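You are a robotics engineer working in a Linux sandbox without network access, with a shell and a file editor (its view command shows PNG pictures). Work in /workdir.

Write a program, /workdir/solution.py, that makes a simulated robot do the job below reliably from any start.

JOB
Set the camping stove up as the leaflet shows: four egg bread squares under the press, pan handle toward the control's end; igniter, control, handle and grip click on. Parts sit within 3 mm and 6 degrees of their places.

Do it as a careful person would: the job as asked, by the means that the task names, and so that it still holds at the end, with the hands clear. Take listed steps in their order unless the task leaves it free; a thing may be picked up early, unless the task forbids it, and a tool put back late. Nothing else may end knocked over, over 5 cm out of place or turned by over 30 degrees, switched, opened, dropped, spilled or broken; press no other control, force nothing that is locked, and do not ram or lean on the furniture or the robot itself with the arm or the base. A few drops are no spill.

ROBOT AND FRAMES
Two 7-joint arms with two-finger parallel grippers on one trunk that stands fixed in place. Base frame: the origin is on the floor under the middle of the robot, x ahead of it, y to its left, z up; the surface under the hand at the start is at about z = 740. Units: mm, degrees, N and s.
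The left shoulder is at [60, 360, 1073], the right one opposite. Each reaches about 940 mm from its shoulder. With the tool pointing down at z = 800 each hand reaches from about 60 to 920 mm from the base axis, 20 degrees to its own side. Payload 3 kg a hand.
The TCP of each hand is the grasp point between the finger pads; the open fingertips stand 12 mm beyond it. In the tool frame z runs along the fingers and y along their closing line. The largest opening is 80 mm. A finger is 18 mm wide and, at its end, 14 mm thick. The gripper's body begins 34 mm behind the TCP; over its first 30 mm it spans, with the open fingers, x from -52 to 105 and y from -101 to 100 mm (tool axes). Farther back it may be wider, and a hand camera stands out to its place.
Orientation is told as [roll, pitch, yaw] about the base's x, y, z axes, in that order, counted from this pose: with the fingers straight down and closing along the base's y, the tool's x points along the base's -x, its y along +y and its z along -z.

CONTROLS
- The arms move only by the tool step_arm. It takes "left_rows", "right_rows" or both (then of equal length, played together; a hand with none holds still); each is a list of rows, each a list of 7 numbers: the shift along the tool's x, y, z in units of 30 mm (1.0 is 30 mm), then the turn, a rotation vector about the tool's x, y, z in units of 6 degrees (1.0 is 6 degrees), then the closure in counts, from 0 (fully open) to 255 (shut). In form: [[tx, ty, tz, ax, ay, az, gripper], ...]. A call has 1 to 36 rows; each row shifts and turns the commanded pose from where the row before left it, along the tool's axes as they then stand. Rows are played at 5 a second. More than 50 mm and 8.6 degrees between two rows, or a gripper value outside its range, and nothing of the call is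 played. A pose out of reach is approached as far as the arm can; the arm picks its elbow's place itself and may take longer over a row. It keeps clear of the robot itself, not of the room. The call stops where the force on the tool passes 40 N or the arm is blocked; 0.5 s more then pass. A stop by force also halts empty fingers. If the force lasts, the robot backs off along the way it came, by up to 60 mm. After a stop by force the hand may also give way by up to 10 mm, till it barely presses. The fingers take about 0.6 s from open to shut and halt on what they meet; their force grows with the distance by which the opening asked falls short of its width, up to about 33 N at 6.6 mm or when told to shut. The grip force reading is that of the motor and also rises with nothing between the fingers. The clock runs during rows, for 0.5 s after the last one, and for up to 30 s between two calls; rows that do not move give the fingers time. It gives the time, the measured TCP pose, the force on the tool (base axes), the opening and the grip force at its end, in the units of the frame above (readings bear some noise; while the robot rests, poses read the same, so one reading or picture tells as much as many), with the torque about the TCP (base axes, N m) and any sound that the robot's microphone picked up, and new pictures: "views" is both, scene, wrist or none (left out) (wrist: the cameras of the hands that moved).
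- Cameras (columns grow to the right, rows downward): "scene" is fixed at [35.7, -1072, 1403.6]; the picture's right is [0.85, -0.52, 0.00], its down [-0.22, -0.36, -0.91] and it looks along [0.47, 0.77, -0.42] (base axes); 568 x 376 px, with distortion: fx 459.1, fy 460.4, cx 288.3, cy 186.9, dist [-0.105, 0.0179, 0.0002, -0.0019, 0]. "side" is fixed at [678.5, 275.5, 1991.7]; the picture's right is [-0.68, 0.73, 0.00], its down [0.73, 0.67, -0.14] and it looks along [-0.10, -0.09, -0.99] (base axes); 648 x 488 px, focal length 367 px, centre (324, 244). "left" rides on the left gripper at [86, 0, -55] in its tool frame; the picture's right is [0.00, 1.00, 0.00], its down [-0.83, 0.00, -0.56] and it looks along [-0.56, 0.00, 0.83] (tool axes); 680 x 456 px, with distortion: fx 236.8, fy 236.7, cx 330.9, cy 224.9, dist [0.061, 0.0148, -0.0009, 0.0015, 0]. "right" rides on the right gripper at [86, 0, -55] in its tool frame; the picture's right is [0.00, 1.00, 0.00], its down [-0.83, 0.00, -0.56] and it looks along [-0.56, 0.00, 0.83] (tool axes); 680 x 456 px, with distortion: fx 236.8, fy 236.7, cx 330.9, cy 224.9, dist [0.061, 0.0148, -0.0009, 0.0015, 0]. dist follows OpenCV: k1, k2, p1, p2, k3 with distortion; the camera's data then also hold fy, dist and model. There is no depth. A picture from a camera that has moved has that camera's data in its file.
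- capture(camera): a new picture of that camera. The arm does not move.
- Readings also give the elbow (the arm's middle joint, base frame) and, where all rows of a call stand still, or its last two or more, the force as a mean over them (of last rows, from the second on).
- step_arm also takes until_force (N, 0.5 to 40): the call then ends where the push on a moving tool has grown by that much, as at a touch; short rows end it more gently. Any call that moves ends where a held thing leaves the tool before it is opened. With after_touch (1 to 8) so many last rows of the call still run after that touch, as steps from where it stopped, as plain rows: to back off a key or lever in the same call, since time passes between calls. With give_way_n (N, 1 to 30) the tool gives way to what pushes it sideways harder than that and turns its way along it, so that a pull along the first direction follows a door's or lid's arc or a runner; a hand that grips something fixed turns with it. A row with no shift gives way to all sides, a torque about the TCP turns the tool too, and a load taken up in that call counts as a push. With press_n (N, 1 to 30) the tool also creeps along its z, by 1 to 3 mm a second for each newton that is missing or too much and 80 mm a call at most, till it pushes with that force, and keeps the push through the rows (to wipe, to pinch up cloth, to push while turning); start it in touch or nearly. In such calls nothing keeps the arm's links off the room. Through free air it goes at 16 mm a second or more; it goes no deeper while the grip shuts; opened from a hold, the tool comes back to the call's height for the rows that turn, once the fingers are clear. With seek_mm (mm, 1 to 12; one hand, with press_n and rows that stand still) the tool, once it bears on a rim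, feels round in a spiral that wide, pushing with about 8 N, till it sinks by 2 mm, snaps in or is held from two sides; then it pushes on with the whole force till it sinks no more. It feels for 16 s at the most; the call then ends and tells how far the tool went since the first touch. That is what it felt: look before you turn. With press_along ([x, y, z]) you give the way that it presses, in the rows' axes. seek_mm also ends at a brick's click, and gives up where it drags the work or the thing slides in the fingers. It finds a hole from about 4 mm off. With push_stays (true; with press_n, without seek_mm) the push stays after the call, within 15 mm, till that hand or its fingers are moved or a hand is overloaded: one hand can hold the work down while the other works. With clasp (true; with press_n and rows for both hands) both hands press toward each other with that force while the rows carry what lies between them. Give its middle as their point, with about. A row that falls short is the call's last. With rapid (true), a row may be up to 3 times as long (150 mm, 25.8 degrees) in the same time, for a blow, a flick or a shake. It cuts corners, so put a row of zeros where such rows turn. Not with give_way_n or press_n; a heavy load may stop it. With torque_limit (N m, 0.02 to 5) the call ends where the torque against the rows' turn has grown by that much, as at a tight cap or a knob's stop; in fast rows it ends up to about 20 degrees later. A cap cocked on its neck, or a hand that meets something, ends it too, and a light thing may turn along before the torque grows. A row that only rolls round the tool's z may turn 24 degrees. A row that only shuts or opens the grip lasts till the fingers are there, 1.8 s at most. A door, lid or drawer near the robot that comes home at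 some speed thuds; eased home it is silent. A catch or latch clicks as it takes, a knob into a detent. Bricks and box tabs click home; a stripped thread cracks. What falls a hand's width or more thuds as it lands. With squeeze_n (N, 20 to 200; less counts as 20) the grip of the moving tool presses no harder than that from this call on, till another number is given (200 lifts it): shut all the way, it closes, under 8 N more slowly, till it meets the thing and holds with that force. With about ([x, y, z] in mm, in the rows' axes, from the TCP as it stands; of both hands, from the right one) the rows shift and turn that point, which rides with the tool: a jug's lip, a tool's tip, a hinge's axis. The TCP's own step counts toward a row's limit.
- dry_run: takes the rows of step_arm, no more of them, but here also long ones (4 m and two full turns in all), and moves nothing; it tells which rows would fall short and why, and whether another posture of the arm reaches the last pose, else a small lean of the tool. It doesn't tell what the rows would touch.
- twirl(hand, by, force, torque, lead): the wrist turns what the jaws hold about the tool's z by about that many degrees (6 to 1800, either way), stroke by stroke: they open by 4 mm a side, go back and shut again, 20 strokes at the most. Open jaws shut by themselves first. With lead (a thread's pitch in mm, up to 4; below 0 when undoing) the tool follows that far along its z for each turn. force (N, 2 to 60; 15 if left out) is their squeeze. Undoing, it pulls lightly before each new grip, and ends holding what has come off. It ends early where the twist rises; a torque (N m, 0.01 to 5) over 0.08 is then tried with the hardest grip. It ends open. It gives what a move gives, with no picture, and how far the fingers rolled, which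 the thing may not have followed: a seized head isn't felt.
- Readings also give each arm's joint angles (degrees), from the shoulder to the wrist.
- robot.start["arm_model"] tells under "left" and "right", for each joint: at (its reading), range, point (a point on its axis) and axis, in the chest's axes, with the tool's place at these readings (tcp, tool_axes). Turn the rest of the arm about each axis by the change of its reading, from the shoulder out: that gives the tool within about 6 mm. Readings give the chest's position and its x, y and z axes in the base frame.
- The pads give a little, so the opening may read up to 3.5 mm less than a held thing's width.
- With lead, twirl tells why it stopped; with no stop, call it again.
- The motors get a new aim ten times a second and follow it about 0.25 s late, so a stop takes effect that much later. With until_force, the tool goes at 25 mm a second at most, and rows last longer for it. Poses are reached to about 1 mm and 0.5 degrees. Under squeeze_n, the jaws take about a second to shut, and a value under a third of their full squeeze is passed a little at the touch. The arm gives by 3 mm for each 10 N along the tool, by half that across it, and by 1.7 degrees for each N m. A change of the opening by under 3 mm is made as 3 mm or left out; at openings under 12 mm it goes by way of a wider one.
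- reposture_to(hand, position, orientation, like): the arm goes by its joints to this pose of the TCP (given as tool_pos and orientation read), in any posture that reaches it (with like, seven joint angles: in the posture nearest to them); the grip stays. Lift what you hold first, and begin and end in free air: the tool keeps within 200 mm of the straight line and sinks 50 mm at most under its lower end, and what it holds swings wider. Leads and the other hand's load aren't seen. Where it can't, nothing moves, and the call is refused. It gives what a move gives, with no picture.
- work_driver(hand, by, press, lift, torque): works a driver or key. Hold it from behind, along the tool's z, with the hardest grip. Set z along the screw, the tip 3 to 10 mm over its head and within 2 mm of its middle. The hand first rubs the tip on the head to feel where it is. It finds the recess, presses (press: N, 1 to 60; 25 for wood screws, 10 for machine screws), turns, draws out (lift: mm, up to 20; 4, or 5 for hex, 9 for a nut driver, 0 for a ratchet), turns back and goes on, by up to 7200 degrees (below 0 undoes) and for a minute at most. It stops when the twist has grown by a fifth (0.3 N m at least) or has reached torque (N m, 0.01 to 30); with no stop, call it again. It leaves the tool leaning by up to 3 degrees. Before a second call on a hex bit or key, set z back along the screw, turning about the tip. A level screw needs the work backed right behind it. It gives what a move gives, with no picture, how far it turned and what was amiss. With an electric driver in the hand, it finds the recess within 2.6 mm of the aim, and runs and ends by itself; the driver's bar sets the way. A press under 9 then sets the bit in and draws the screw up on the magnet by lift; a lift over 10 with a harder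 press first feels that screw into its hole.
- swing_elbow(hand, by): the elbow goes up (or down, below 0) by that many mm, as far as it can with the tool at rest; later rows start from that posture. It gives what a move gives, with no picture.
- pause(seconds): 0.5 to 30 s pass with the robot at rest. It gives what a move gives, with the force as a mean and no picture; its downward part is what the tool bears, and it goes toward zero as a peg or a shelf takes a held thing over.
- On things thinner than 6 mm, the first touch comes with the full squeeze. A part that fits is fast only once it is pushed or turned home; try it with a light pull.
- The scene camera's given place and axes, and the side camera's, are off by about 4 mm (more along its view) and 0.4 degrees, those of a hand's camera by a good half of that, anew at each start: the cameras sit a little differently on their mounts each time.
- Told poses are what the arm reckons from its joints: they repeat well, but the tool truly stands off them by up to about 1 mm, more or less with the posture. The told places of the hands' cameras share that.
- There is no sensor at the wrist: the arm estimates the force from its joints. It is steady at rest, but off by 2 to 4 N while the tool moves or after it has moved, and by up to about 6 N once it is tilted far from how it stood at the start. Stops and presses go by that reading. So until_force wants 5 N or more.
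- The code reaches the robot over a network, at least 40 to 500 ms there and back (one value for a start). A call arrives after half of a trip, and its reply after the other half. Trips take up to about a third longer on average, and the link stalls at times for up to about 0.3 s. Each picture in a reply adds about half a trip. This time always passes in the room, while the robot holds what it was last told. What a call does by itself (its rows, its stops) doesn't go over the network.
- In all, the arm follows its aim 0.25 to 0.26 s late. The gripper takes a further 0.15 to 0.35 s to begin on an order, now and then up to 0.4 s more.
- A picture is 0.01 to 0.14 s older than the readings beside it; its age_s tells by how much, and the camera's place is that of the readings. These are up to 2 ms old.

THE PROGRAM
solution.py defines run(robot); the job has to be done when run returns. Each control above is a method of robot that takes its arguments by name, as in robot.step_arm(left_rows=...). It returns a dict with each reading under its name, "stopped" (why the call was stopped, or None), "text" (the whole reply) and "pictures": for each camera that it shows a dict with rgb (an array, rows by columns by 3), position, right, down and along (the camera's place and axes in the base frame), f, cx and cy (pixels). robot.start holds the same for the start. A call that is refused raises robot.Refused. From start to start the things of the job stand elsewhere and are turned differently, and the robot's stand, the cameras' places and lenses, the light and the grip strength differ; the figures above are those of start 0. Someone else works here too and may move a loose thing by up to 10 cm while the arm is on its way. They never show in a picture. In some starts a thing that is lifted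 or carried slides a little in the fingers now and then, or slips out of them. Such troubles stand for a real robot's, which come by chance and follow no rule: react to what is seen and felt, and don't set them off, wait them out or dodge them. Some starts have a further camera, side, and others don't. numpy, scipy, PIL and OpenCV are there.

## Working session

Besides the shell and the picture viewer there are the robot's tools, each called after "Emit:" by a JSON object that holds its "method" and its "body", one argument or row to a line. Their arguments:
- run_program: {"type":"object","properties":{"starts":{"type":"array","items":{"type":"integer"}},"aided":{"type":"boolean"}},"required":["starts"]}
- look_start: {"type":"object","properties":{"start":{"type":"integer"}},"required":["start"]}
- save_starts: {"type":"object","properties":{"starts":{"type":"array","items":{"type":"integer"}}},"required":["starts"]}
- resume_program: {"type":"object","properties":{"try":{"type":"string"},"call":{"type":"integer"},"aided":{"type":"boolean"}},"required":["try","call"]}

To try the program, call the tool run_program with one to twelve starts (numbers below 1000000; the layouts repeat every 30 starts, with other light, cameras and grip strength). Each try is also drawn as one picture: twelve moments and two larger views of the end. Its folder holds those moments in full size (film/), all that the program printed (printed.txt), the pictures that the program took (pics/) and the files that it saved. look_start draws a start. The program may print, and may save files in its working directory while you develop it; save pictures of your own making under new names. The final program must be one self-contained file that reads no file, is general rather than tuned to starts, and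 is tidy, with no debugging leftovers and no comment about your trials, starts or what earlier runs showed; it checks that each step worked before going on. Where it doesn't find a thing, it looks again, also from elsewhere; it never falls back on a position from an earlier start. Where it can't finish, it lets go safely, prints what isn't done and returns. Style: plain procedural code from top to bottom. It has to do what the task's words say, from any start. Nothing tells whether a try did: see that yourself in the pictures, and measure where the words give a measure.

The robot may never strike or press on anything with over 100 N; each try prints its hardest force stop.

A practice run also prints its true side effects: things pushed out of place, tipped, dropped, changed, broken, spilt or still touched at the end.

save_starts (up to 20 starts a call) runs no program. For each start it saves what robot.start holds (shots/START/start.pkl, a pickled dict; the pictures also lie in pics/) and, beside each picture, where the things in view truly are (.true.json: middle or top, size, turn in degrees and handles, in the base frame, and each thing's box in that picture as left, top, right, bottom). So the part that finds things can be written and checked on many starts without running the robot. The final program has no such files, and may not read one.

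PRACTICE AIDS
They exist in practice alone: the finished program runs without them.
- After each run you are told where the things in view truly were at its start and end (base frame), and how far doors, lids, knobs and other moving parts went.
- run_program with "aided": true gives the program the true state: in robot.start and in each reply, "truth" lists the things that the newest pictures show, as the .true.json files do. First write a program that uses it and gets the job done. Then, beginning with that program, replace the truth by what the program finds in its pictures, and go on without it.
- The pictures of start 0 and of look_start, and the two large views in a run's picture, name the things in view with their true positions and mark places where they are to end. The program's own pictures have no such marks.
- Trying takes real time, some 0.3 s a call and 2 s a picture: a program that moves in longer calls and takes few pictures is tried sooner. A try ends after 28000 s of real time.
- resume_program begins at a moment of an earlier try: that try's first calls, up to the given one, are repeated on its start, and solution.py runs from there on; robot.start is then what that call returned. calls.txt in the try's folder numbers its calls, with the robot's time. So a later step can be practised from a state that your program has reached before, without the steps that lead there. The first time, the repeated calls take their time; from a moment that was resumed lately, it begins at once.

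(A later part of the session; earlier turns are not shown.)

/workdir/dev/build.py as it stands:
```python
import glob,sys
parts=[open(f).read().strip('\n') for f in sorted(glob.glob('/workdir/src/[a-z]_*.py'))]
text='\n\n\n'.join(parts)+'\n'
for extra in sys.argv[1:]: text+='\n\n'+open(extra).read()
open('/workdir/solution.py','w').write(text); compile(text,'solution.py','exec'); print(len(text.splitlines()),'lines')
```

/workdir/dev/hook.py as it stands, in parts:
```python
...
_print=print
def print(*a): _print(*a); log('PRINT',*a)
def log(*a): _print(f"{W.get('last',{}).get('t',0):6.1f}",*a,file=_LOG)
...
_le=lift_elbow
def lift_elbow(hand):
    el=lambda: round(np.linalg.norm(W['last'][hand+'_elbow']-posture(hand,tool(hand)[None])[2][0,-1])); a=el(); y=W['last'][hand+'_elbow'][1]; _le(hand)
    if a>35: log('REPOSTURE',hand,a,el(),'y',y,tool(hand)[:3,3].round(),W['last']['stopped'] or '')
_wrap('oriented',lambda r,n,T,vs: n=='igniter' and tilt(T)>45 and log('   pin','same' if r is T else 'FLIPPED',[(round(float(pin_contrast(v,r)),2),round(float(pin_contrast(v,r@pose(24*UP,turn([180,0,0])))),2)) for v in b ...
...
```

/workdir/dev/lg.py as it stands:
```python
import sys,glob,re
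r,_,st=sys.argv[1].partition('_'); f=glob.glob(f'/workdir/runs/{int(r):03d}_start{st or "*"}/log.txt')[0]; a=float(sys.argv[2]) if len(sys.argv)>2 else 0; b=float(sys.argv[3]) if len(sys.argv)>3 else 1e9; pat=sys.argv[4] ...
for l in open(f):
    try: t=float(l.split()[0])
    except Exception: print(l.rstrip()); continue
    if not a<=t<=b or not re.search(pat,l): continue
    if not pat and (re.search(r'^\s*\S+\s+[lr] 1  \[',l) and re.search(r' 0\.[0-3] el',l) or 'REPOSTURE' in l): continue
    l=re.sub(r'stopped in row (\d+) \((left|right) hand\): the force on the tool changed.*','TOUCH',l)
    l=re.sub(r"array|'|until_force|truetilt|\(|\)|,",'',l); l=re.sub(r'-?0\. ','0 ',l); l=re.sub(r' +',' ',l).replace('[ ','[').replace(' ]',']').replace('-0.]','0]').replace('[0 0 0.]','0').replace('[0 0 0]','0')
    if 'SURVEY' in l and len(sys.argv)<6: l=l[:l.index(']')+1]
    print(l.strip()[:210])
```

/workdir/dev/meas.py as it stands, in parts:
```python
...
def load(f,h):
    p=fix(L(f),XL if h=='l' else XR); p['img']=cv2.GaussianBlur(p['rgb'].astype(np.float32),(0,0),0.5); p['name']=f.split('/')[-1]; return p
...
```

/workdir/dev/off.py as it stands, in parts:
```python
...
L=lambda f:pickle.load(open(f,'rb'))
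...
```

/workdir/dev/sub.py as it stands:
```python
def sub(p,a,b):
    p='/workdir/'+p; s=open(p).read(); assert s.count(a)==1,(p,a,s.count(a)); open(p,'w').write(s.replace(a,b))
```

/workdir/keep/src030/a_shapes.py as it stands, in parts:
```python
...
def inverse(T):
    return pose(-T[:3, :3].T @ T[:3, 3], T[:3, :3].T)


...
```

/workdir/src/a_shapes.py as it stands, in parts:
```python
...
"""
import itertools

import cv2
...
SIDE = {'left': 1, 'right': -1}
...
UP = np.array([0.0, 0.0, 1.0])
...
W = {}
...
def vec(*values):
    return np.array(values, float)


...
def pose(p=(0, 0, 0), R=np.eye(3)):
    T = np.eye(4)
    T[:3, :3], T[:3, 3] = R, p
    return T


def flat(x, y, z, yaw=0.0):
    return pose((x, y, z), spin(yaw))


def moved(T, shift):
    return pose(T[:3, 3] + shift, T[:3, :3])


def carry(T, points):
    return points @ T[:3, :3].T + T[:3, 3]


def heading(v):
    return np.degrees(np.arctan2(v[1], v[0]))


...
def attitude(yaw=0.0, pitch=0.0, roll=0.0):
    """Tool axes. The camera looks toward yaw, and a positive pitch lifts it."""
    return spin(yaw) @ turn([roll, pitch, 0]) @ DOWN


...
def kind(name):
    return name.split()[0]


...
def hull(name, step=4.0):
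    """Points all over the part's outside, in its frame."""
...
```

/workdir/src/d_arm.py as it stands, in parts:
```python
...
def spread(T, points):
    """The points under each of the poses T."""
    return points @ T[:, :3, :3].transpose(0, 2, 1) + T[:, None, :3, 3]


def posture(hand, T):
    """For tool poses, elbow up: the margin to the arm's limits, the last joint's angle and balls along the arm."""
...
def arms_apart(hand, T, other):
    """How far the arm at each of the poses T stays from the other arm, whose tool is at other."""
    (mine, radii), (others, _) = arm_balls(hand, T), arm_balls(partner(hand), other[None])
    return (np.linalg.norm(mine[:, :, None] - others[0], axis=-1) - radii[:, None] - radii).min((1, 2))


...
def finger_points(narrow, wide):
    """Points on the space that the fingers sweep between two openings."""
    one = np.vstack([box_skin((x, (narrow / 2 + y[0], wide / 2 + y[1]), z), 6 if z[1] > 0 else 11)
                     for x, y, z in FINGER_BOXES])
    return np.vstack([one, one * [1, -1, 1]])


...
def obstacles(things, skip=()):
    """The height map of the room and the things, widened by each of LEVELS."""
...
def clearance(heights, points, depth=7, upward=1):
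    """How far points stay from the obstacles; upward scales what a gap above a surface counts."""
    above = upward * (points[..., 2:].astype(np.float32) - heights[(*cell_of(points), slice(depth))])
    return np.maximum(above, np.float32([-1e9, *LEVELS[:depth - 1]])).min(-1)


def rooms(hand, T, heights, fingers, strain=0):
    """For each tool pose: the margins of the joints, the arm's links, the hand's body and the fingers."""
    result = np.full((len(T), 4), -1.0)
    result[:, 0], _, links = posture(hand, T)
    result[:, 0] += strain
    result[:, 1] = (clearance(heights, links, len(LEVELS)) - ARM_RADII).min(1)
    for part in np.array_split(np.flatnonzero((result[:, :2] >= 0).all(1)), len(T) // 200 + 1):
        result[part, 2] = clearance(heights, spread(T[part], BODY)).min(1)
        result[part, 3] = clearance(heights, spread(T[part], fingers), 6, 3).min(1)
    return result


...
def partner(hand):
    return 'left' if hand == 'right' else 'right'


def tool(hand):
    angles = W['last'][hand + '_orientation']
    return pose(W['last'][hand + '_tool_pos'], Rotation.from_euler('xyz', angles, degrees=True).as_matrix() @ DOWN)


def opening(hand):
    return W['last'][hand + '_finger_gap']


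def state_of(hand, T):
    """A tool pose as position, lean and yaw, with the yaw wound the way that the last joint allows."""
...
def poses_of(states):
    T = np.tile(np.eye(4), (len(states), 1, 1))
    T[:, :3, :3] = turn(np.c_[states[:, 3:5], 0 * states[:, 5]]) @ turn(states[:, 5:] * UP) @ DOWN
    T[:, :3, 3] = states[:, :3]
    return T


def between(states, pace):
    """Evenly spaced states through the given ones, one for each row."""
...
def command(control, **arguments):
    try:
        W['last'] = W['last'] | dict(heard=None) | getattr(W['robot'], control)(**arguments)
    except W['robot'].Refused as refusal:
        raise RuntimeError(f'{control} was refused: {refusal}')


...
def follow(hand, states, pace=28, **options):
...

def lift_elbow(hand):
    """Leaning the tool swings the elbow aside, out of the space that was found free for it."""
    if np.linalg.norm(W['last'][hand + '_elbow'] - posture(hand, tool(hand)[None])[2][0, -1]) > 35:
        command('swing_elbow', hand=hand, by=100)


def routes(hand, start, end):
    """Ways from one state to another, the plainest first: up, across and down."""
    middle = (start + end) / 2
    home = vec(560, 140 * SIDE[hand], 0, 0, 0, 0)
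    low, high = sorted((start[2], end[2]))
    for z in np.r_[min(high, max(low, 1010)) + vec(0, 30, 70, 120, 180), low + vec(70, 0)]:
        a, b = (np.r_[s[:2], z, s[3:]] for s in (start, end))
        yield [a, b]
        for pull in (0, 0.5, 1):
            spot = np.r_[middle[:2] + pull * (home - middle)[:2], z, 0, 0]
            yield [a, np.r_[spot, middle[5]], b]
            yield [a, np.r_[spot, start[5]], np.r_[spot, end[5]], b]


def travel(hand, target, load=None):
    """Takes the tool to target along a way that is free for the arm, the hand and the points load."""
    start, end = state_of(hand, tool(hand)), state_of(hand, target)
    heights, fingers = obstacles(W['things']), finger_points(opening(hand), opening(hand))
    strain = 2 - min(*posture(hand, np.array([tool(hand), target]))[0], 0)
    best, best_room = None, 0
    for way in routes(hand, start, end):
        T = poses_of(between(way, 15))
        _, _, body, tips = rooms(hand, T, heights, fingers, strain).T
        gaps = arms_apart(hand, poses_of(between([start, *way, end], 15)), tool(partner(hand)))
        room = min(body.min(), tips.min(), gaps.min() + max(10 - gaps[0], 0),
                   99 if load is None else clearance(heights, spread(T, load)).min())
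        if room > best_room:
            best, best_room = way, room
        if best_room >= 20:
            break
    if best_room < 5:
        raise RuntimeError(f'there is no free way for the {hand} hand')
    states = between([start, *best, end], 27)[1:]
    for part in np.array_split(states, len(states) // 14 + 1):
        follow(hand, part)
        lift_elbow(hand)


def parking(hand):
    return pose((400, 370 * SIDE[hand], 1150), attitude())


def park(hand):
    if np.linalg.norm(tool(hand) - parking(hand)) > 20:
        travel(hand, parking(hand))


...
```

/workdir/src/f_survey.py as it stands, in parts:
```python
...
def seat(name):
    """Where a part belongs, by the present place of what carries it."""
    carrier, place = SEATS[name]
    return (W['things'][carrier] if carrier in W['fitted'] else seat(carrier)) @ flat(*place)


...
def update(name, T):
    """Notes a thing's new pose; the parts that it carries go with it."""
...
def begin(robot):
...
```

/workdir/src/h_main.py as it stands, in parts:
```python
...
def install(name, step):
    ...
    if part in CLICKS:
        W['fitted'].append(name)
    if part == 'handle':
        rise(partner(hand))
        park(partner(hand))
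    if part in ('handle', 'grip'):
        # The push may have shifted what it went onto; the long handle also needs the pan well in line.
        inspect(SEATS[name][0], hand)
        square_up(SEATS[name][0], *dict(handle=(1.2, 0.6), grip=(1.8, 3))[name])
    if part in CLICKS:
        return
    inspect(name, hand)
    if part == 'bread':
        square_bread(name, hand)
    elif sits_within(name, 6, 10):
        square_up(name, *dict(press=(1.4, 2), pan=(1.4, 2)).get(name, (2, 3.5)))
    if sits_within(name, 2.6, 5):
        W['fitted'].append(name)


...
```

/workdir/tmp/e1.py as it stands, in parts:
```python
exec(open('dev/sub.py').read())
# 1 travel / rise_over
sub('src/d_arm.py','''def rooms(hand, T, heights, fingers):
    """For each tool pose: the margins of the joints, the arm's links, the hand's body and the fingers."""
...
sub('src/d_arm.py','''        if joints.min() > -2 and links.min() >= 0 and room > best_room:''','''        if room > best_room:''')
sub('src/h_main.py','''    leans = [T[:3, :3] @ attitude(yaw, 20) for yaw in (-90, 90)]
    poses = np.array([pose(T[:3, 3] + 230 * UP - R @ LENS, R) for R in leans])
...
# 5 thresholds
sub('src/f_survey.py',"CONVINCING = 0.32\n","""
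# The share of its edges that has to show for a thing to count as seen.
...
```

View /workdir/runs/032_start7/film.png

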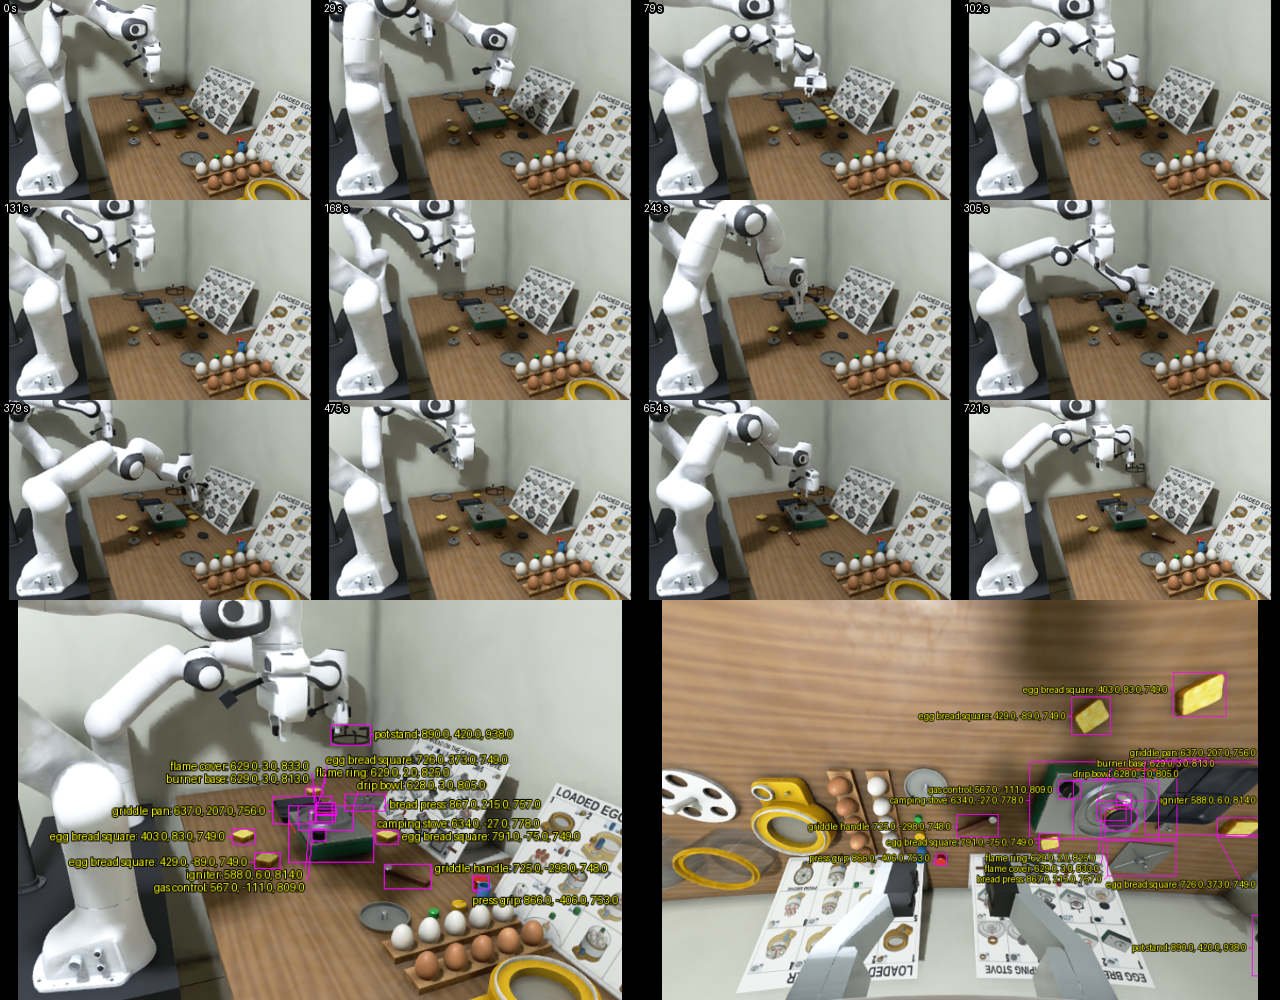

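```bash
cd /workdir && cat tmp/res.py; cat > tmp/x1.py <<'EOF'
def run(robot):
    begin(robot)
    def show(tag,h='left'):
        r=W['last']; _print(tag,r['t'],r[h+'_tool_pos'],'q',r[h+'_joint angles'],'el',r[h+'_elbow'],'model',posture(h,tool(h)[None])[2][0,-1].round(),r['stopped'] or '')
    h='left'; show('start')
    park('right')
    def steps(a,n):
        s0,s1=state_of(h,tool(h)),state_of(h,a)
        for s in np.linspace(s0,s1,n+1)[1:]:
            follow(h,[s]); show(' step')
            if W['last']['left_elbow'][1]>405: return False
        return True
    def repost(sw):
        q=np.array(W['last']['left_joint angles']); a=heading(tool(h)[:3,3]-W['shoulder'][h])
        like=q.copy(); like[0]=a+sw; like[2]=-sw; like[4]=0
        try: command('reposture_to',hand=h,position=list(W['last']['left_tool_pos']),orientation=list(W['last']['left_orientation']),like=[float(x) for x in like])
        except RuntimeError as e: _print(e)
        show(f'repost {like.round()}')
    travel(h,pose((740,330,1000),attitude(0,10))); show('a')
    travel(h,pose((720,90,1000),attitude(0,12))); show('b')
    travel(h,pose((540,90,1010),attitude(0,16))); show('c')
    steps(pose((400,370,1010),attitude()),6)
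    repost(0)
    steps(pose((400,370,1010),attitude()),3)
    steps(parking(h),2)
    repost(0)
    steps(pose((560,330,1010),attitude(0,18)),2)
    steps(pose((560,200,1010),attitude(-120,0)),3)
    steps(pose((420,300,1010),attitude(-120,0)),3)
    repost(0)
    steps(pose((560,200,1010),attitude(90,0)),3)
    steps(pose((420,300,1010),attitude(90,0)),3)
    repost(0)
    _print(W['last']['text'][:600])
EOF
python3 dev/build.py dev/hook.py tmp/x1.py
```

```text
def run(robot):
    W.update(robot=robot,last=robot.start,closure=dict(left=182,right=0),clicked=False,load=None)
    W.update(pickle.load(open('/workdir/runs/027_start1/w007.pkl','rb')))
    W['things'].pop('igniter')
    log('wall',MAP_Y[W['walls'][100]<2000].max())
    def show(tag=''): r=W['last']; log(tag,state_of('left',tool('left')),r['left_joint angles'],r['left_elbow'],posture('left',tool('left')[None])[2][0,-1].round(),r['stopped'])
    def swing(by):
        try: command('swing_elbow',hand='left',by=by); show(f'swing{by}'); log(W['last']['text'][:150].replace('\n',' '))
        except RuntimeError as e: log(e)
    show(); rise('left',100*UP); show(); swing(30); swing(100); swing(10)
    for S in ([642,114,1010,-34,20,-98],[560,200,1010,-20,10,-60],[500,267,1010,0,0,0],[600,380,1010,0,0,0],[600,380,1010,0,0,-45],[600,380,1010,0,0,-90]):
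        follow('left',[vec(*S)]); show()
    swing(100)
    for S in ([600,380,1010,0,0,0],[600,380,1010,0,0,80]):
        follow('left',[vec(*S)]); show()
    swing(100)
1890 lines
```

Emit:
{"method": "run_program", "body": {
  "starts": [7]
}}

```text
start 7: the program ran to its end; ended at 63 s after 34 calls; force stops 0; side effects: none; picture: runs/033_start7/film.png
truly, at the start (base frame, mm): camping stove middle [634.0, -27.0, 778.0], turned -94.0 degrees; drip bowl middle [559.0, 433.0, 747.0], turned -54.0 degrees; burner base middle [400.0, -212.0, 751.0], turned -26.0 degrees; flame ring middle [633.0, -224.0, 745.0], turned 20.0 degrees; flame cover middle [737.0, -276.0, 747.0], turned 66.0 degrees; pot stand middle [891.0, 420.0, 763.0], turned 37.0 degrees; griddle pan middle [637.0, 207.0, 756.0], turned -3.0 degrees; egg bread square middle [801.0, 69.0, 749.0], turned -83.0 degrees; egg bread square middle [804.0, -1.0, 749.0], turned -91.0 degrees; egg bread square middle [429.0, -89.0, 749.0], turned 43.0 degrees; egg bread square middle [791.0, -75.0, 749.0], turned 110.0 degrees; bread press middle [867.0, 215.0, 757.0], turned -97.0 degrees; igniter middle [436.0, 33.0, 747.0], turned -5.0 degrees; gas control middle [795.0, -162.0, 750.0], turned 121.0 degrees; griddle handle middle [499.0, -212.0, 748.0], turned -89.0 degrees; press grip middle [866.0, -406.0, 753.0], turned -143.0 degrees
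truly, at the end (base frame, mm): camping stove middle [634.0, -27.0, 778.0], turned -94.0 degrees; drip bowl middle [559.0, 433.0, 747.0], turned -54.0 degrees; burner base middle [400.0, -212.0, 751.0], turned -26.0 degrees; flame ring middle [633.0, -224.0, 745.0], turned 20.0 degrees; flame cover middle [737.0, -276.0, 747.0], turned 66.0 degrees; pot stand middle [891.0, 420.0, 763.0], turned 37.0 degrees; griddle pan middle [637.0, 207.0, 756.0], turned -3.0 degrees; egg bread square middle [801.0, 69.0, 749.0], turned -83.0 degrees; egg bread square middle [804.0, -1.0, 749.0], turned -91.0 degrees; egg bread square middle [429.0, -89.0, 749.0], turned 43.0 degrees; egg bread square middle [791.0, -75.0, 749.0], turned 110.0 degrees; bread press middle [867.0, 215.0, 757.0], turned -97.0 degrees; igniter middle [436.0, 33.0, 747.0], turned -5.0 degrees; gas control middle [795.0, -162.0, 750.0], turned 121.0 degrees; griddle handle middle [499.0, -212.0, 748.0], turned -89.0 degrees; press grip middle [866.0, -406.0, 753.0], turned -143.0 degrees
, 3.1, 4.4, 122.0, 1.2, 66.7, -32.7] el [159.1, 348.0, 1384.0] model [ 158.  346. 1384.] 
 step 39.2 [560.2, 243.2, 1009.9] q [5.3, 1.3, 7.4, 125.3, 1.5, 59.3, -68.1] el [147.0, 341.1, 1387.1] model [ 147.  340. 1387.] 
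 step 41.4 [559.2, 199.9, 1009.3] q [7.7, 0.3, 10.1, 127.7, 0.0, 52.3, -102.2] el [140.1, 334.8, 1389.1] model [ 140.  334. 1389.] 
 step 42.9 [512.4, 233.8, 1009.7] q [6.8, -8.9, 8.6, 138.4, 1.9, 50.3, -105.7] el [89.9, 343.9, 1398.1] model [  92.  351. 1398.] 
 step 44.5 [467.1, 266.0, 1009.6] q [6.4, -17.8, 6.6, 147.4, 2.7, 50.5, -109.0] el [39.9, 353.0, 1399.0] model [  43.  364. 1399.] 
 step 46.1 [420.2, 300.4, 1010.8] q [5.6, -27.9, 3.9, 156.1, 2.3, 52.0, -112.4] el [-14.8, 362.0, 1390.9] model [ -14.  372. 1391.] 
repost [  -9.  -28.    0.  156.    0.   52. -112.] 47.2 [420.1, 300.5, 1010.7] q [1.2, -28.1, 8.3, 156.0, 4.9, 52.2, -114.4] el [-17.2, 349.6, 1390.2] model [ -14.  372. 1391.] 
 step 50.2 [467.1, 267.2, 1010.4] q [-9.2, -19.2, 21.9, 147.4, 9.0, 51.0, -44.0] el [33.9, 324.9, 1397.0] model [  42.  364. 1399.] 
 step 53.2 [513.2, 233.0, 1010.6] q [-20.4, -10.7, 35.5, 138.0, 8.1, 51.1, 29.6] el [84.0, 318.0, 1396.0] model [  93.  351. 1398.] 
 step 56.1 [559.6, 199.4, 1009.8] q [-23.0, 0.3, 40.8, 127.9, -0.3, 51.9, 108.1] el [140.0, 335.1, 1388.9] model [ 140.  334. 1389.] 
 step 57.7 [513.1, 233.6, 1009.6] q [-22.7, -10.9, 37.7, 138.1, 8.6, 50.8, 99.1] el [83.1, 314.9, 1396.3] model [  93.  351. 1398.] 
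 step 59.3 [466.5, 266.5, 1010.2] q [-22.8, -21.9, 35.4, 147.2, 15.9, 51.9, 90.7] el [28.0, 294.9, 1391.2] model [  42.  364. 1399.] 
 step 60.9 [420.2, 300.2, 1009.6] q [-20.2, -31.7, 30.0, 155.7, 19.0, 53.9, 84.6] el [-25.2, 285.2, 1379.0] model [ -14.  372. 1391.] 
repost [ -9. -32.   0. 156.   0.  54.  85.] 62.5 [419.9, 300.0, 1009.5] q [-1.4, -28.4, 11.1, 156.3, 6.5, 51.8, 94.4] el [-19.1, 342.1, 1389.0] model [ -14.  372. 1391.] 
t: 62.5
left_tool_pos: [419.9, 300.0, 1009.5]
left_orientation: [0.0, -0.1, 90.0]
left_force: [0.6, 0.7, -0.1]
left_wrist_torque: [-0.29, 0.18, 0.01]
left_finger_gap: 80.0
left_grasp_force: 0.0
left_joint angles: [-1.4, -28.4, 11.1, 156.3, 6.5, 51.8, 94.4]
left_elbow: [-19.1, 342.1, 1389.0]
right_tool_pos: [399.5, -369.9, 1149.9]
right_orientation: [0.0, 0.0, 0.1]
right_force: [0.1, -0.5, -1.1]
right_wrist_torque: [-0.01, 0.24, -0.07]
right_finger_gap: 80.0
right_grasp_force: 0.0
right_joint angles: [2.4, -40.3, -3.2, 143.9, -2.1, 76.4, 0.4]
right_elbow: [-81.0, -370.0, 1366.9]
chest position:
```

```bash
cd /workdir && head -22 runs/033_start7/printed.txt | cut -c1-200; python3 -c "
import pickle
s=pickle.load(open('shots/7/start.pkl','rb'))
import numpy as np; np.set_printoptions(suppress=True,precision=2,linewidth=200)
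for k,v in s['arm_model']['left'].items(): print(k,np.array(v).round(2).tolist())"
```

```text
start 0.0 [600.7, 112.6, 1085.1] q [20.0, 7.5, 4.8, 107.0, -0.7, 65.6, 25.0] el [172.8, 311.9, 1376.1] model [ 172.  309. 1376.] 
a 8.2 [740.6, 330.0, 1000.5] q [4.1, 33.5, -2.3, 79.1, 1.8, 77.2, 1.4] el [303.0, 346.2, 1291.1] model [ 303.  350. 1291.] 
b 11.2 [719.3, 89.8, 998.9] q [19.3, 42.5, 3.1, 64.2, 1.9, 84.3, 21.1] el [318.0, 265.0, 1250.0] model [ 316.  261. 1250.] 
c 13.8 [539.7, 89.8, 1011.0] q [21.1, 12.1, 6.3, 109.9, 6.4, 72.5, 24.7] el [193.1, 298.8, 1365.0] model [ 190.  294. 1365.] 
 step 15.2 [516.6, 136.3, 1011.0] q [19.2, 3.9, 5.0, 120.8, 5.9, 67.7, 21.8] el [155.0, 319.0, 1383.1] model [ 155.  318. 1383.] 
 step 16.6 [493.3, 183.1, 1010.9] q [17.4, -3.9, 3.4, 130.7, 4.7, 63.3, 18.2] el [116.0, 336.9, 1394.0] model [ 117.  339. 1394.] 
 step 17.9 [470.5, 230.5, 1009.9] q [15.3, -11.5, 1.4, 139.6, 2.8, 59.6, 14.8] el [77.0, 352.9, 1399.0] model [  77.  355. 1399.] 
 step 19.3 [446.7, 275.9, 1010.6] q [13.0, -19.1, -1.1, 147.5, 0.8, 56.8, 11.2] el [36.1, 367.0, 1399.2] model [  35.  365. 1399.] 
 step 20.7 [422.9, 323.2, 1010.1] q [9.8, -26.4, -4.1, 154.4, -1.8, 54.7, 7.3] el [-5.1, 377.0, 1393.0] model [  -6.  367. 1393.] 
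 step 22.1 [399.8, 370.1, 1009.9] q [7.1, -33.5, -9.1, 160.1, -6.3, 53.3, 3.3] el [-44.1, 386.0, 1381.9] model [ -44.  357. 1383.] 
repost [  2. -34.   0. 160.   0.  53.   3.] 23.3 [399.7, 370.0, 1009.9] q [1.3, -33.2, -3.1, 160.2, -2.2, 53.1, 0.1] el [-44.1, 367.1, 1382.9] model [ -44.  357. 1383.] 
 step 24.5 [399.7, 370.3, 1009.9] q [1.3, -33.2, -3.1, 160.2, -2.2, 53.1, 0.1] el [-44.1, 367.1, 1382.9] model [ -43.  357. 1383.] 
 step 25.7 [399.7, 370.3, 1009.9] q [1.3, -33.2, -3.1, 160.2, -2.2, 53.1, 0.1] el [-44.1, 367.1, 1382.9] model [ -43.  357. 1383.] 
 step 26.9 [400.7, 369.7, 1009.8] q [1.4, -33.3, -3.2, 160.4, -2.1, 52.6, 0.0] el [-44.0, 366.9, 1382.0] model [ -44.  357. 1383.] 
 step 28.6 [399.6, 369.5, 1080.8] q [1.4, -38.7, -2.8, 153.2, -1.8, 65.2, 0.0] el [-73.1, 367.0, 1371.0] model [ -73.  356. 1371.] 
 step 30.2 [401.0, 370.1, 1149.6] q [1.4, -39.9, -2.4, 143.7, -1.7, 76.3, 0.0] el [-79.0, 367.2, 1368.2] model [ -79.  356. 1368.] 
repost [  2. -40.   0. 144.   0.  76.   0.] 31.2 [401.1, 370.3, 1149.4] q [0.2, -39.9, -1.5, 143.7, -1.1, 76.2, -0.6] el [-79.0, 362.9, 1367.9] model [ -79.  356. 1369.] 
 step 33.0 [481.0, 349.7, 1079.4] q [1.4, -16.9, -0.1, 134.0, 0.3, 71.9, 1.3] el [47.0, 360.1, 1399.1] model [  47.  360. 1399.] 
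 step 34.8 [558.9, 329.9, 1010.0] q [2.2, 6.0, 0.9, 117.8, 0.9, 74.2, 2.6] el [175.0, 354.0, 1379.1] model [ 175.  354. 1379.] 
 step 37.0 [559.6, 287.0, 1010.5] q [3.5, 3.1, 4.4, 122.0, 1.2, 66.7, -32.7] el [159.1, 348.0, 1384.0] model [ 158.  346. 1384.] 
 step 39.2 [560.2, 243.2, 1009.9] q [5.3, 1.3, 7.4, 125.3, 1.5, 59.3, -68.1] el [147.0, 341.1, 1387.1] model [ 147.  340. 1387.] 
 step 41.4 [559.2, 199.9, 1009.3] q [7.7, 0.3, 10.1, 127.7, 0.0, 52.3, -102.2] el [140.1, 334.8, 1389.1] model [ 140.  334. 1389.] 
at [20.05, 7.48, 4.78, 106.96, -0.68, 65.57, 25.02]
range [[-164.0, 164.0], [-99.0, 99.0], [-164.0, 164.0], [6.0, 174.0], [-164.0, 164.0], [-33.0, 179.0], [-209.0, 119.0]]
point [[60.0, 360.0, 0.0], [60.0, 360.0, 0.0], [98.6, 345.9, 313.3], [172.8, 311.5, 302.6], [520.9, 149.8, 219.0], [520.9, 149.8, 219.0], [600.6, 112.5, 112.1]]
axis [[0.0, 0.0, -1.0], [0.34, 0.94, 0.0], [-0.12, 0.04, -0.99], [0.42, 0.91, -0.01], [-0.82, 0.39, 0.41], [0.42, 0.91, -0.0], [-0.0, 0.0, 1.0]]Traceback (most recent call last):
  File "<string>", line 5, in <module>
    for k,v in s['arm_model']['left'].items(): print(k,np.array(v).round(2).tolist())
                                                       ~~~~~~~~~~~~~~~~~^^^
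numpy._core._exceptions._UFuncOutputCastingError: Cannot cast ufunc 'multiply' output from dtype('float64') to dtype('bool') with casting rule 'same_kind'
```

```bash
cd /workdir && python3 dev/lg.py 032_7 679 712 | cut -c1-200 | head; cat > tmp/b13.py <<'EOF'
exec(open('/workdir/dev/off.py').read())
run='032_start7'
W.update(L(sorted(glob.glob(f'/workdir/runs/{run}/w*.pkl'))[-1])); v=L(sorted(glob.glob(f'/workdir/runs/{run}/v*.pkl'))[-1]); W['things']=v['things']; hand='left'
S=W['things'].pop('stand'); print(list(W['things']))
start=vec(837.1,425.7,835,0,0,-8); end=vec(668.2,38.9,896,0,0,-138.3)
load=carry(inverse(poses_of(start[None])[0])@moved(S,50*UP),hull('stand',8))
heights,fingers=obstacles(W['things']),finger_points(5,5)
for way in list(routes(hand,start,end))[::4]:
    T=poses_of(between(way,15)); r=rooms(hand,T,heights,fingers,2); gaps=arms_apart(hand,poses_of(between([start,*way,end],15)),parking(partner(hand)))
    print(way[1].round(),r.min(0),r.argmin(0),len(T),gaps.min(),clearance(heights,spread(T,load)).min())
EOF
python3 tmp/b13.py
```

```text
679.6 fit handle v [61] s=0.65 d [0.4 -0.2 0] 0 | err [0.4 0.3] z 0.0 yaw -0.0 0
679.6 PLAN stand left final c3.1 take [837.1 425.7 785. 0 0 -8.] put [668.2 38.9 846. 0 0 -138.3]
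701.5 fit stand v [62] s=0.60 d [0.4 1. 0] [0 0 -0.1] | err [-0.3 -0.7] z 0.0 yaw -0.1 0
706.1 l 9 {: 7} [837.6 427.0 785.3] F [1.4 0.1 -0.6] gap 21.4 0.1 el14
707.5 l 1 [837.7 427.0 785.5] F [2.1 -0.1 0.2] gap 4.7 39.5 el14
709.3 PRINT stand: there is no free way for the left hand
711.5 PRINT stand: there is no free way for the left hand
['stove', 'igniter', 'control', 'pan', 'press', 'bread 1', 'bread 2', 'bread 3', 'bread 4', 'grip', 'bowl', 'base', 'ring', 'cover', 'handle']
[ 668.   39.  896.    0.    0. -138.] [ 26.8   0.   12.5 132. ] [ 0  0  0 29] 30 274.85144507020044 11.0
[656. 186. 896.   0.   0.  -8.] [ 26.8   0.   12.5 132. ] [ 0  0  0 49] 50 274.85144507020044 11.0
[753. 232. 926.   0.   0. -73.] [ 24.86   0.    12.5  222.  ] [ 0  0  0 30] 31 267.18425587289875 41.0
[560. 140. 926.   0.   0. -73.] [ 24.86   0.    12.5  222.  ] [ 0  0  0 35] 38 267.18425587289875 41.0
[753. 232. 966.   0.   0.  -8.] [ 20.28   0.    12.5  342.  ] [ 0  0  0 48] 49 260.5586414202406 81.0
[560. 140. 966.   0.   0.  -8.] [ 20.28   0.    12.5  342.  ] [ 0  0  0 52] 56 260.5586414202406 81.0
[ 656.  186. 1016.    0.    0.  -73.] [ 11.41   0.    12.5  492.  ] [ 0  0  0 31] 32 258.2920592512667 131.0
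[ 668.   39. 1076.    0.    0. -138.] [-3.67  0.   -1.   -1.  ] [0 0 0 0] 30 258.2920592512667 191.0
[ 656.  186. 1076.    0.    0.   -8.] [-3.67  0.   -1.   -1.  ] [0 0 0 0] 50 258.2920592512667 191.0
[753. 232. 905.   0.   0. -73.] [ 26.35   0.    12.5  159.  ] [ 0  0  0 30] 31 272.31726745700206 20.0
[560. 140. 905.   0.   0. -73.] [ 24.59   0.    12.5  159.  ] [27  0  0 35] 38 272.31726745700206 20.0
[753. 232. 835.   0.   0.  -8.] [26.73  0.   12.5  12.5 ] [ 0  0  0 48] 49 274.85144507020044 -50.0
[560. 140. 835.   0.   0.  -8.] [15.82  0.   12.5   7.5 ] [34  0  0 53] 56 274.85144507020044 -50.0
```

```bash
cd /workdir && cat > tmp/e2.py <<'EOF'
exec(open('dev/sub.py').read())
sub('src/d_arm.py','''    result[:, 0] += strain
''','')
sub('src/d_arm.py','''(result[:, :2] >= 0).all(1)), len(T)''','''(result[:, :2] >= -strain).all(1)), len(T)''')
s=open('src/d_arm.py').read()
a=s.index('def lift_elbow'); b=s.index('def routes')
s=s[:a]+'''def lift_elbow(hand):
    """Turning the tool swings the elbow aside, out of the space that was found free for it."""
    links = posture(hand, tool(hand)[None])[2][0]
    if np.linalg.norm(W['last'][hand + '_elbow'] - links[-1]) > 35:
        command('swing_elbow', hand=hand, by=100)
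    like = list(W['last'][hand + '_joint angles'])
    if abs(like[2]) > 14 and tool(hand)[2, 3] > 950:
        like[0], like[2] = float(-SIDE[hand] * heading(links[3] - W['shoulder'][hand])), 0.0
        with contextlib.suppress(RuntimeError):
            command('reposture_to', hand=hand, position=list(W['last'][hand + '_tool_pos']),
                    orientation=list(W['last'][hand + '_orientation']), like=like)


'''+s[b:]
a=s.index('def travel'); b=s.index('def parking')
s=s[:a]+'''def room_along(hand, states, heights, load):
    """The least room along a way. What is tight at one of its ends is put up with near that end."""
    T = poses_of(states)
    room = np.c_[rooms(hand, T, heights, finger_points(opening(hand), opening(hand)), 30) + [2, 0, 0, 0],
                 arms_apart(hand, T, tool(partner(hand))), clearance(heights, spread(T, load)).min(1)]
    near = np.linalg.norm(states[:, None, :2] - states[[0, -1], :2], axis=-1) < 60
    room += (near[..., None] * np.maximum([1, 0, 10, 10, 10, 10] - room[[0, -1]], 0)).max(1)
    return room[:, 2:].min() if room[:, :2].min() >= 0 else 0


def travel(hand, target, load=np.zeros((1, 3))):
    """Takes the tool to target along a way that is free for the arm, the hand and the points load."""
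    start, end = state_of(hand, tool(hand)), state_of(hand, target)
    heights = obstacles(W['things'])
    best, best_room = None, 0
    for way in routes(hand, start, end):
        room = room_along(hand, between([start, *way, end], 15), heights, load)
        if room > best_room:
            best, best_room = way, room
        if best_room >= 20:
            break
    if best_room < 5:
        raise RuntimeError(f'there is no free way for the {hand} hand')
    states = between([start, *best, end], 27)[1:]
    for part in np.array_split(states, len(states) // 11 + 1):
        follow(hand, part)
        lift_elbow(hand)


'''+s[b:]
open('src/d_arm.py','w').write(s)
sub('src/a_shapes.py','import itertools\n','import contextlib\nimport itertools\n')
sub('dev/hook.py',"a=el(); y=W['last'][hand+'_elbow'][1]; _le(hand)\n    if a>35: log('REPOSTURE',hand,a,el(),","a=el(); y=W['last'][hand+'_elbow'][1]; j=W['last'][hand+'_joint angles'][2]; p=tool(hand); _le(hand)\n    if a>35 or j!=W['last'][hand+'_joint angles'][2]: log('REPOSTURE',hand,a,el(),'j3',j,W['last'][hand+'_joint angles'][2],'moved',round(np.linalg.norm((tool(hand)-p)[:3,3]),1),")
EOF
python3 tmp/e2.py; cat >> tmp/b13.py <<'EOF'
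W['last']={'left_finger_gap':5,'right_tool_pos':[400,-370,1150],'right_orientation':[0,0,0]}
start=vec(837.7,427,835,0,0,-8)
import time; t=time.time()
print([room_along(hand,between([start,*way,end],15),heights,load) for way in routes(hand,start,end)],time.time()-t)
EOF
python3 tmp/b13.py | tail -3; python3 dev/build.py dev/hook.py; grep -c REPOST runs/032_*/log.txt; python3 dev/lg.py 032_0 0 2000 'PRINT|PLAN|DRAG|SURVEY|MISFIT|END' | cut -c1-150
```

```text
[753. 232. 835.   0.   0.  -8.] [24.73  0.   12.5  12.5 ] [ 0  0  0 48] 49 274.85144507020044 -50.0
[560. 140. 835.   0.   0.  -8.] [13.82  0.   12.5   7.5 ] [34  0  0 53] 56 274.85144507020044 -50.0
[np.float64(10.0), np.float64(10.0), np.float64(10.0), np.float64(10.0), np.float64(10.0), np.float64(10.0), np.float64(10.0), np.float64(10.0), np.float64(10.0), np.float64(10.0), np.float64(10.0), np.float64(10.0), np.float64(10.0), np.float64(10.0), np.float64(10.0), np.float64(10.0), np.float64(10.0), np.float64(10.0), np.float64(10.0), np.float64(10.0), np.float64(10.0), np.float64(10.0), np.float64(10.0), np.float64(10.0), np.float64(10.0), np.float64(10.0), np.float64(10.0), np.float64(10.0), 0, 0, 0, 0, 0, 0, 0, np.float64(10.0), np.float64(10.0), np.float64(10.0), np.float64(10.0), np.float64(10.0), np.float64(10.0), np.float64(10.0), np.float64(-50.0), np.float64(-50.0), np.float64(-50.0), np.float64(-50.0), np.float64(-50.0), np.float64(-50.0), np.float64(-50.0)] 0.4913043975830078
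1866 lines
runs/032_start0/log.txt:31
runs/032_start4/log.txt:21
runs/032_start5/log.txt:9
runs/032_start7/log.txt:17
30.1 SURVEY missing []
30.1 PLAN igniter right layover c37.2 take [393.2 -197.7 756.2 1.3 30 -2.4] put [406.2 -375.4 756.2 -15. 26. 30]
66.5 PLAN igniter right layover c20.0 take [407. -376.5 756.2 -20.6 36.6 29.4] put [695.5 -0.1 814.6 46.6 11.5 103.8]
90.1 PLAN igniter right final c3.0 take [694. 7.2 812.8 0 0 103.8] put [633.3 110 817. 0 0 58.8]
115.2 PLAN control right final c2.0 take [772.2 -59.9 755. -0.5 -5. 173.7] put [515.1 128.1 814. -4.3 2.6 59.]
148.6 PLAN bread 4 left layover c28.7 take [773.9 120.1 758.5 -1.1 4.9 12.9] put [477.7 -270.2 758.5 3.1 3.9 -39.]
198.5 PLAN grip None
198.5 DRAG grip right [922.3 -279.5 770.7 2.5 -23.9 -80] [-78.9 13.1 0]
240.9 PLAN bowl left final c0.6 take [651. 516.6 757.7 2.3 8.7 75.] put [650.9 -6.5 815.7 8.7 2.2 13.9]
268.6 PRINT bowl: it is no longer in the hand
302.3 SURVEY missing []
302.3 PLAN bowl left final c0.6 take [657.8 517.9 757.7 2.3 8.7 75.] put [651.4 -6.3 815.7 8.7 2.2 13.9]
328.8 PRINT bowl: it is no longer where it was
361.6 SURVEY missing []
361.6 PLAN bowl left final c0.5 take [718.8 458.9 757.7 6.4 6.4 45.] put [651.4 -6.7 815.7 8.7 2.2 13.9]
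408.8 MISFIT bowl -0.3 0.7 0.0
408.8 PLAN base right final c1.0 take [626.1 -207.7 755. -2.5 4.3 30] put [632.5 70.3 817. 3.6 3.5 -46.1]
455.6 MISFIT base 0.5 -1.2 0.0
455.6 PLAN ring left final c1.6 take [590.5 -107.1 755.4 8.7 5. -60] put [632.5 69.4 835.4 7.2 6.9 -46.3]
494.3 MISFIT ring -0.0 0.4 0.0
494.3 PLAN cover right final c0.3 take [769.2 -265.7 757. -4.3 2.5 60] put [632.9 69.9 843. -2.4 4.4 28.8]
529.8 MISFIT cover -0.5 0.1 0.0
529.8 PLAN stand left final c0.3 take [831.7 469.8 785. 4.5 -2.1 -115.1] put [669.3 30.6 846. 3.6 3.5 -46.3]
573.0 MISFIT stand -0.6 -0.4 -0.6
573.0 PLAN pan left final c1.8 take [480 389.7 759.9 -10.5 8.4 9.2] put [629.7 -8.6 868.2 8.8 -10.2 -181.3]
607.6 MISFIT pan 0.6 -0.9 0.0
607.6 PLAN handle left final c13.7 take [441.9 -177.7 756.1 -17. -0.4 -88.8] put [530.9 73. 887.7 -0.4 -17. -1.3]
671.6 MISFIT pan 0.6 -1.3 0.2
671.6 PLAN pan left final c0.1 take [630.4 -7.4 868.3 9. -0.2 -181.2] put [630.7 -8.7 868.3 9. -0.2 -181.3]
701.0 MISFIT pan 0.6 -1.7 -0.1
701.0 PLAN pan left final c0.1 take [630 -7.1 868.3 9. -0.2 -181.4] put [631.1 -10 868.3 9. -0.2 -181.2]
724.0 MISFIT pan -1.4 1.7 0.0
724.0 PLAN pan left final c0.1 take [632.1 -10.6 868.3 9. -0.2 -181.3] put [630.3 -8.8 868.3 9. -0.2 -181.3]
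746.9 MISFIT pan 0.8 -0.9 0.2
746.9 PLAN bread 1 left final c0.4 take [706.2 318.7 758.5 -0.2 5. 2.2] put [670.3 107.3 870.4 0.1 5. -1.1]
746.9 PLAN bread 2 right final c0.3 take [751. -155.3 758.5 0.1 5. -1.3] put [669.8 107.3 870.4 -0.1 -5. 178.9]
746.9 PLAN bread 3 right final c2.1 take [477.7 -271. 758.5 0.2 10 -0.9] put [669.6 107.3 870.4 -0.2 -10 178.9]
746.9 PLAN bread 4 left final c6.7 take [789. 25.1 758.5 0.7 -4.9 -171.8] put [659.3 107.5 870.4 0.1 5. -1.1]
746.9 PLAN bread 1 right final c0.3 take [751. -155.3 758.5 0.1 5. -1.3] put [669.8 107.3 870.4 -0.1 -5. 178.9]
797.1 MISFIT bread 1 1.1 3.4 0.0
807.3 MISFIT bread 1 0.7 0.2 -0.5
807.3 PLAN bread 3 right final c1.8 take [478. -271. 758.4 0.2 15. -0.9] put [668.4 32.7 870.3 -15. 0.3 88.9]
807.3 PLAN bread 4 left final c6.7 take [789. 25.1 758.5 0.7 -4.9 -171.8] put [668.6 42.7 870.4 5. -0.1 -91.1]
807.3 PLAN bread 2 left final c0.4 take [706.2 318.7 758.5 -0.2 5. 2.2] put [668.4 31.7 870.4 5. -0.1 -91.1]
807.3 PLAN bread 2 left final c0.4 take [706.2 318.7 758.5 -0.2 5. 2.2] put [668.4 31.7 870.4 5. -0.1 -91.1]
847.6 MISFIT bread 2 5.2 0.2 0.4
858.9 MISFIT bread 2 -0.0 0.4 -0.7
858.9 PLAN bread 3 right final c2.0 take [478. -271. 758.4 0.2 15. -0.9] put [595.6 108.8 870.3 0.3 15. -1.]
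858.9 PLAN bread 4 left final c6.9 take [789. 25.1 758.5 0.7 -4.9 -171.8] put [584.1 109. 870.4 0.1 5. -1.]
858.9 PLAN bread 3 right final c2.0 take [478. -271. 758.4 0.2 15. -0.9] put [595.6 108.8 870.3 0.3 15. -1.]
902.0 MISFIT bread 3 -0.8 4.5 0.1
912.2 MISFIT bread 3 -0.9 -0.5 0.5
912.2 PLAN bread 4 left final c6.8 take [789. 25.1 758.5 0.7 -4.9 -171.8] put [581.6 33.4 870.4 0.1 5. -1.]
912.2 PLAN bread 4 left final c6.8 take [789. 25.1 758.5 0.7 -4.9 -171.8] put [581.6 33.4 870.4 0.1 5. -1.]
968.6 MISFIT bread 4 -1.2 -4.3 0.1
978.6 MISFIT bread 4 -0.6 -0.3 -0.2
978.6 PLAN press left final c8.4 take [910.9 308.7 765.8 -16. -23. -34.7] put [631.9 71. 895.6 -19.5 20.1 -135.9]
1016.9 MISFIT press -1.5 0.1 -0.5
1016.9 PLAN press right final c0.1 take [633.8 70.5 892.8 0 0 178.6] put [632.2 70.7 892.8 0 0 179.1]
1056.7 MISFIT press -0.3 -0.0 0.1
1056.7 PLAN grip right final c4.0 take [862. -253.2 762. 7.1 -7.1 45.] put [631.4 70.1 912.8 0.2 10 179.1]
1105.1 MISFIT press -0.4 -0.2 0.1
1113.5 PRINT The stove is set up.
1113.5 END real 1150 cpu 71
1113.5 PRINT TRUE MISFIT bowl 1.0 base 1.0 ring 1.0 cover 1.0 stand 1.0/-1 pan 1.6/0 bread 0.8/0 bread 1.3/0 bread 1.0/0 bread 1.4/0 press 1.2/0 ignit
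```

```bash
cd /workdir && cat > tmp/e3.py <<'EOF'
exec(open('dev/sub.py').read())
sub('src/d_arm.py',''', 30) + [2, 0, 0, 0],
''',''', 30),
''')
sub('src/d_arm.py','''    room += (near[..., None] * np.maximum([1, 0, 10, 10, 10, 10] - room[[0, -1]], 0)).max(1)
    return room[:, 2:].min() if room[:, :2].min() >= 0 else 0
''','''    room[(near[..., None] & (room[:, None] >= room[[0, -1]] - [2, 0, 1, 1, 1, 1])).any(1)] = 99
    return room[:, 2:].min() if room[:, 0].min() > -2 and room[:, 1].min() >= 0 else 0
''')
sub('src/f_survey.py','''    return (W['things'][carrier] if carrier in W['fitted'] else seat(carrier)) @ flat(*place)
''','''    base = W['things'][carrier] if carrier in W['fitted'] else seat(carrier)
    if kind(name) in ('bread', 'press'):
        # Halfway between where the pan is and where it belongs, they sit well by either.
        base = (base + seat('pan')) / 2
    return base @ flat(*place)
''')
sub('src/h_main.py',"handle=(1.2, 0.6)","handle=(1.6, 0.7)")
sub('src/h_main.py',"dict(press=(1.4, 2), pan=(1.4, 2))","dict(press=(1.6, 2), pan=(1.9, 2))")
EOF
python3 tmp/e3.py; python3 tmp/b13.py | tail -1 | sed 's/np.float64//g'; python3 dev/build.py dev/hook.py
```

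```text
[(11.0), (11.0), (11.0), (11.0), (11.0), (11.0), (11.0), (41.0), (41.0), (41.0), (41.0), (41.0), (41.0), (41.0), (81.0), (81.0), (81.0), (81.0), (81.0), (81.0), (81.0), (99.0), (99.0), (99.0), (99.0), (99.0), (99.0), (99.0), 0, 0, 0, 0, 0, 0, 0, (20.0), (20.0), (20.0), (20.0), (20.0), (20.0), (20.0), (-50.0), (-50.0), (-50.0), (-50.0), (-50.0), (-50.0), (-50.0)] 0.4344754219055176
1870 lines
```

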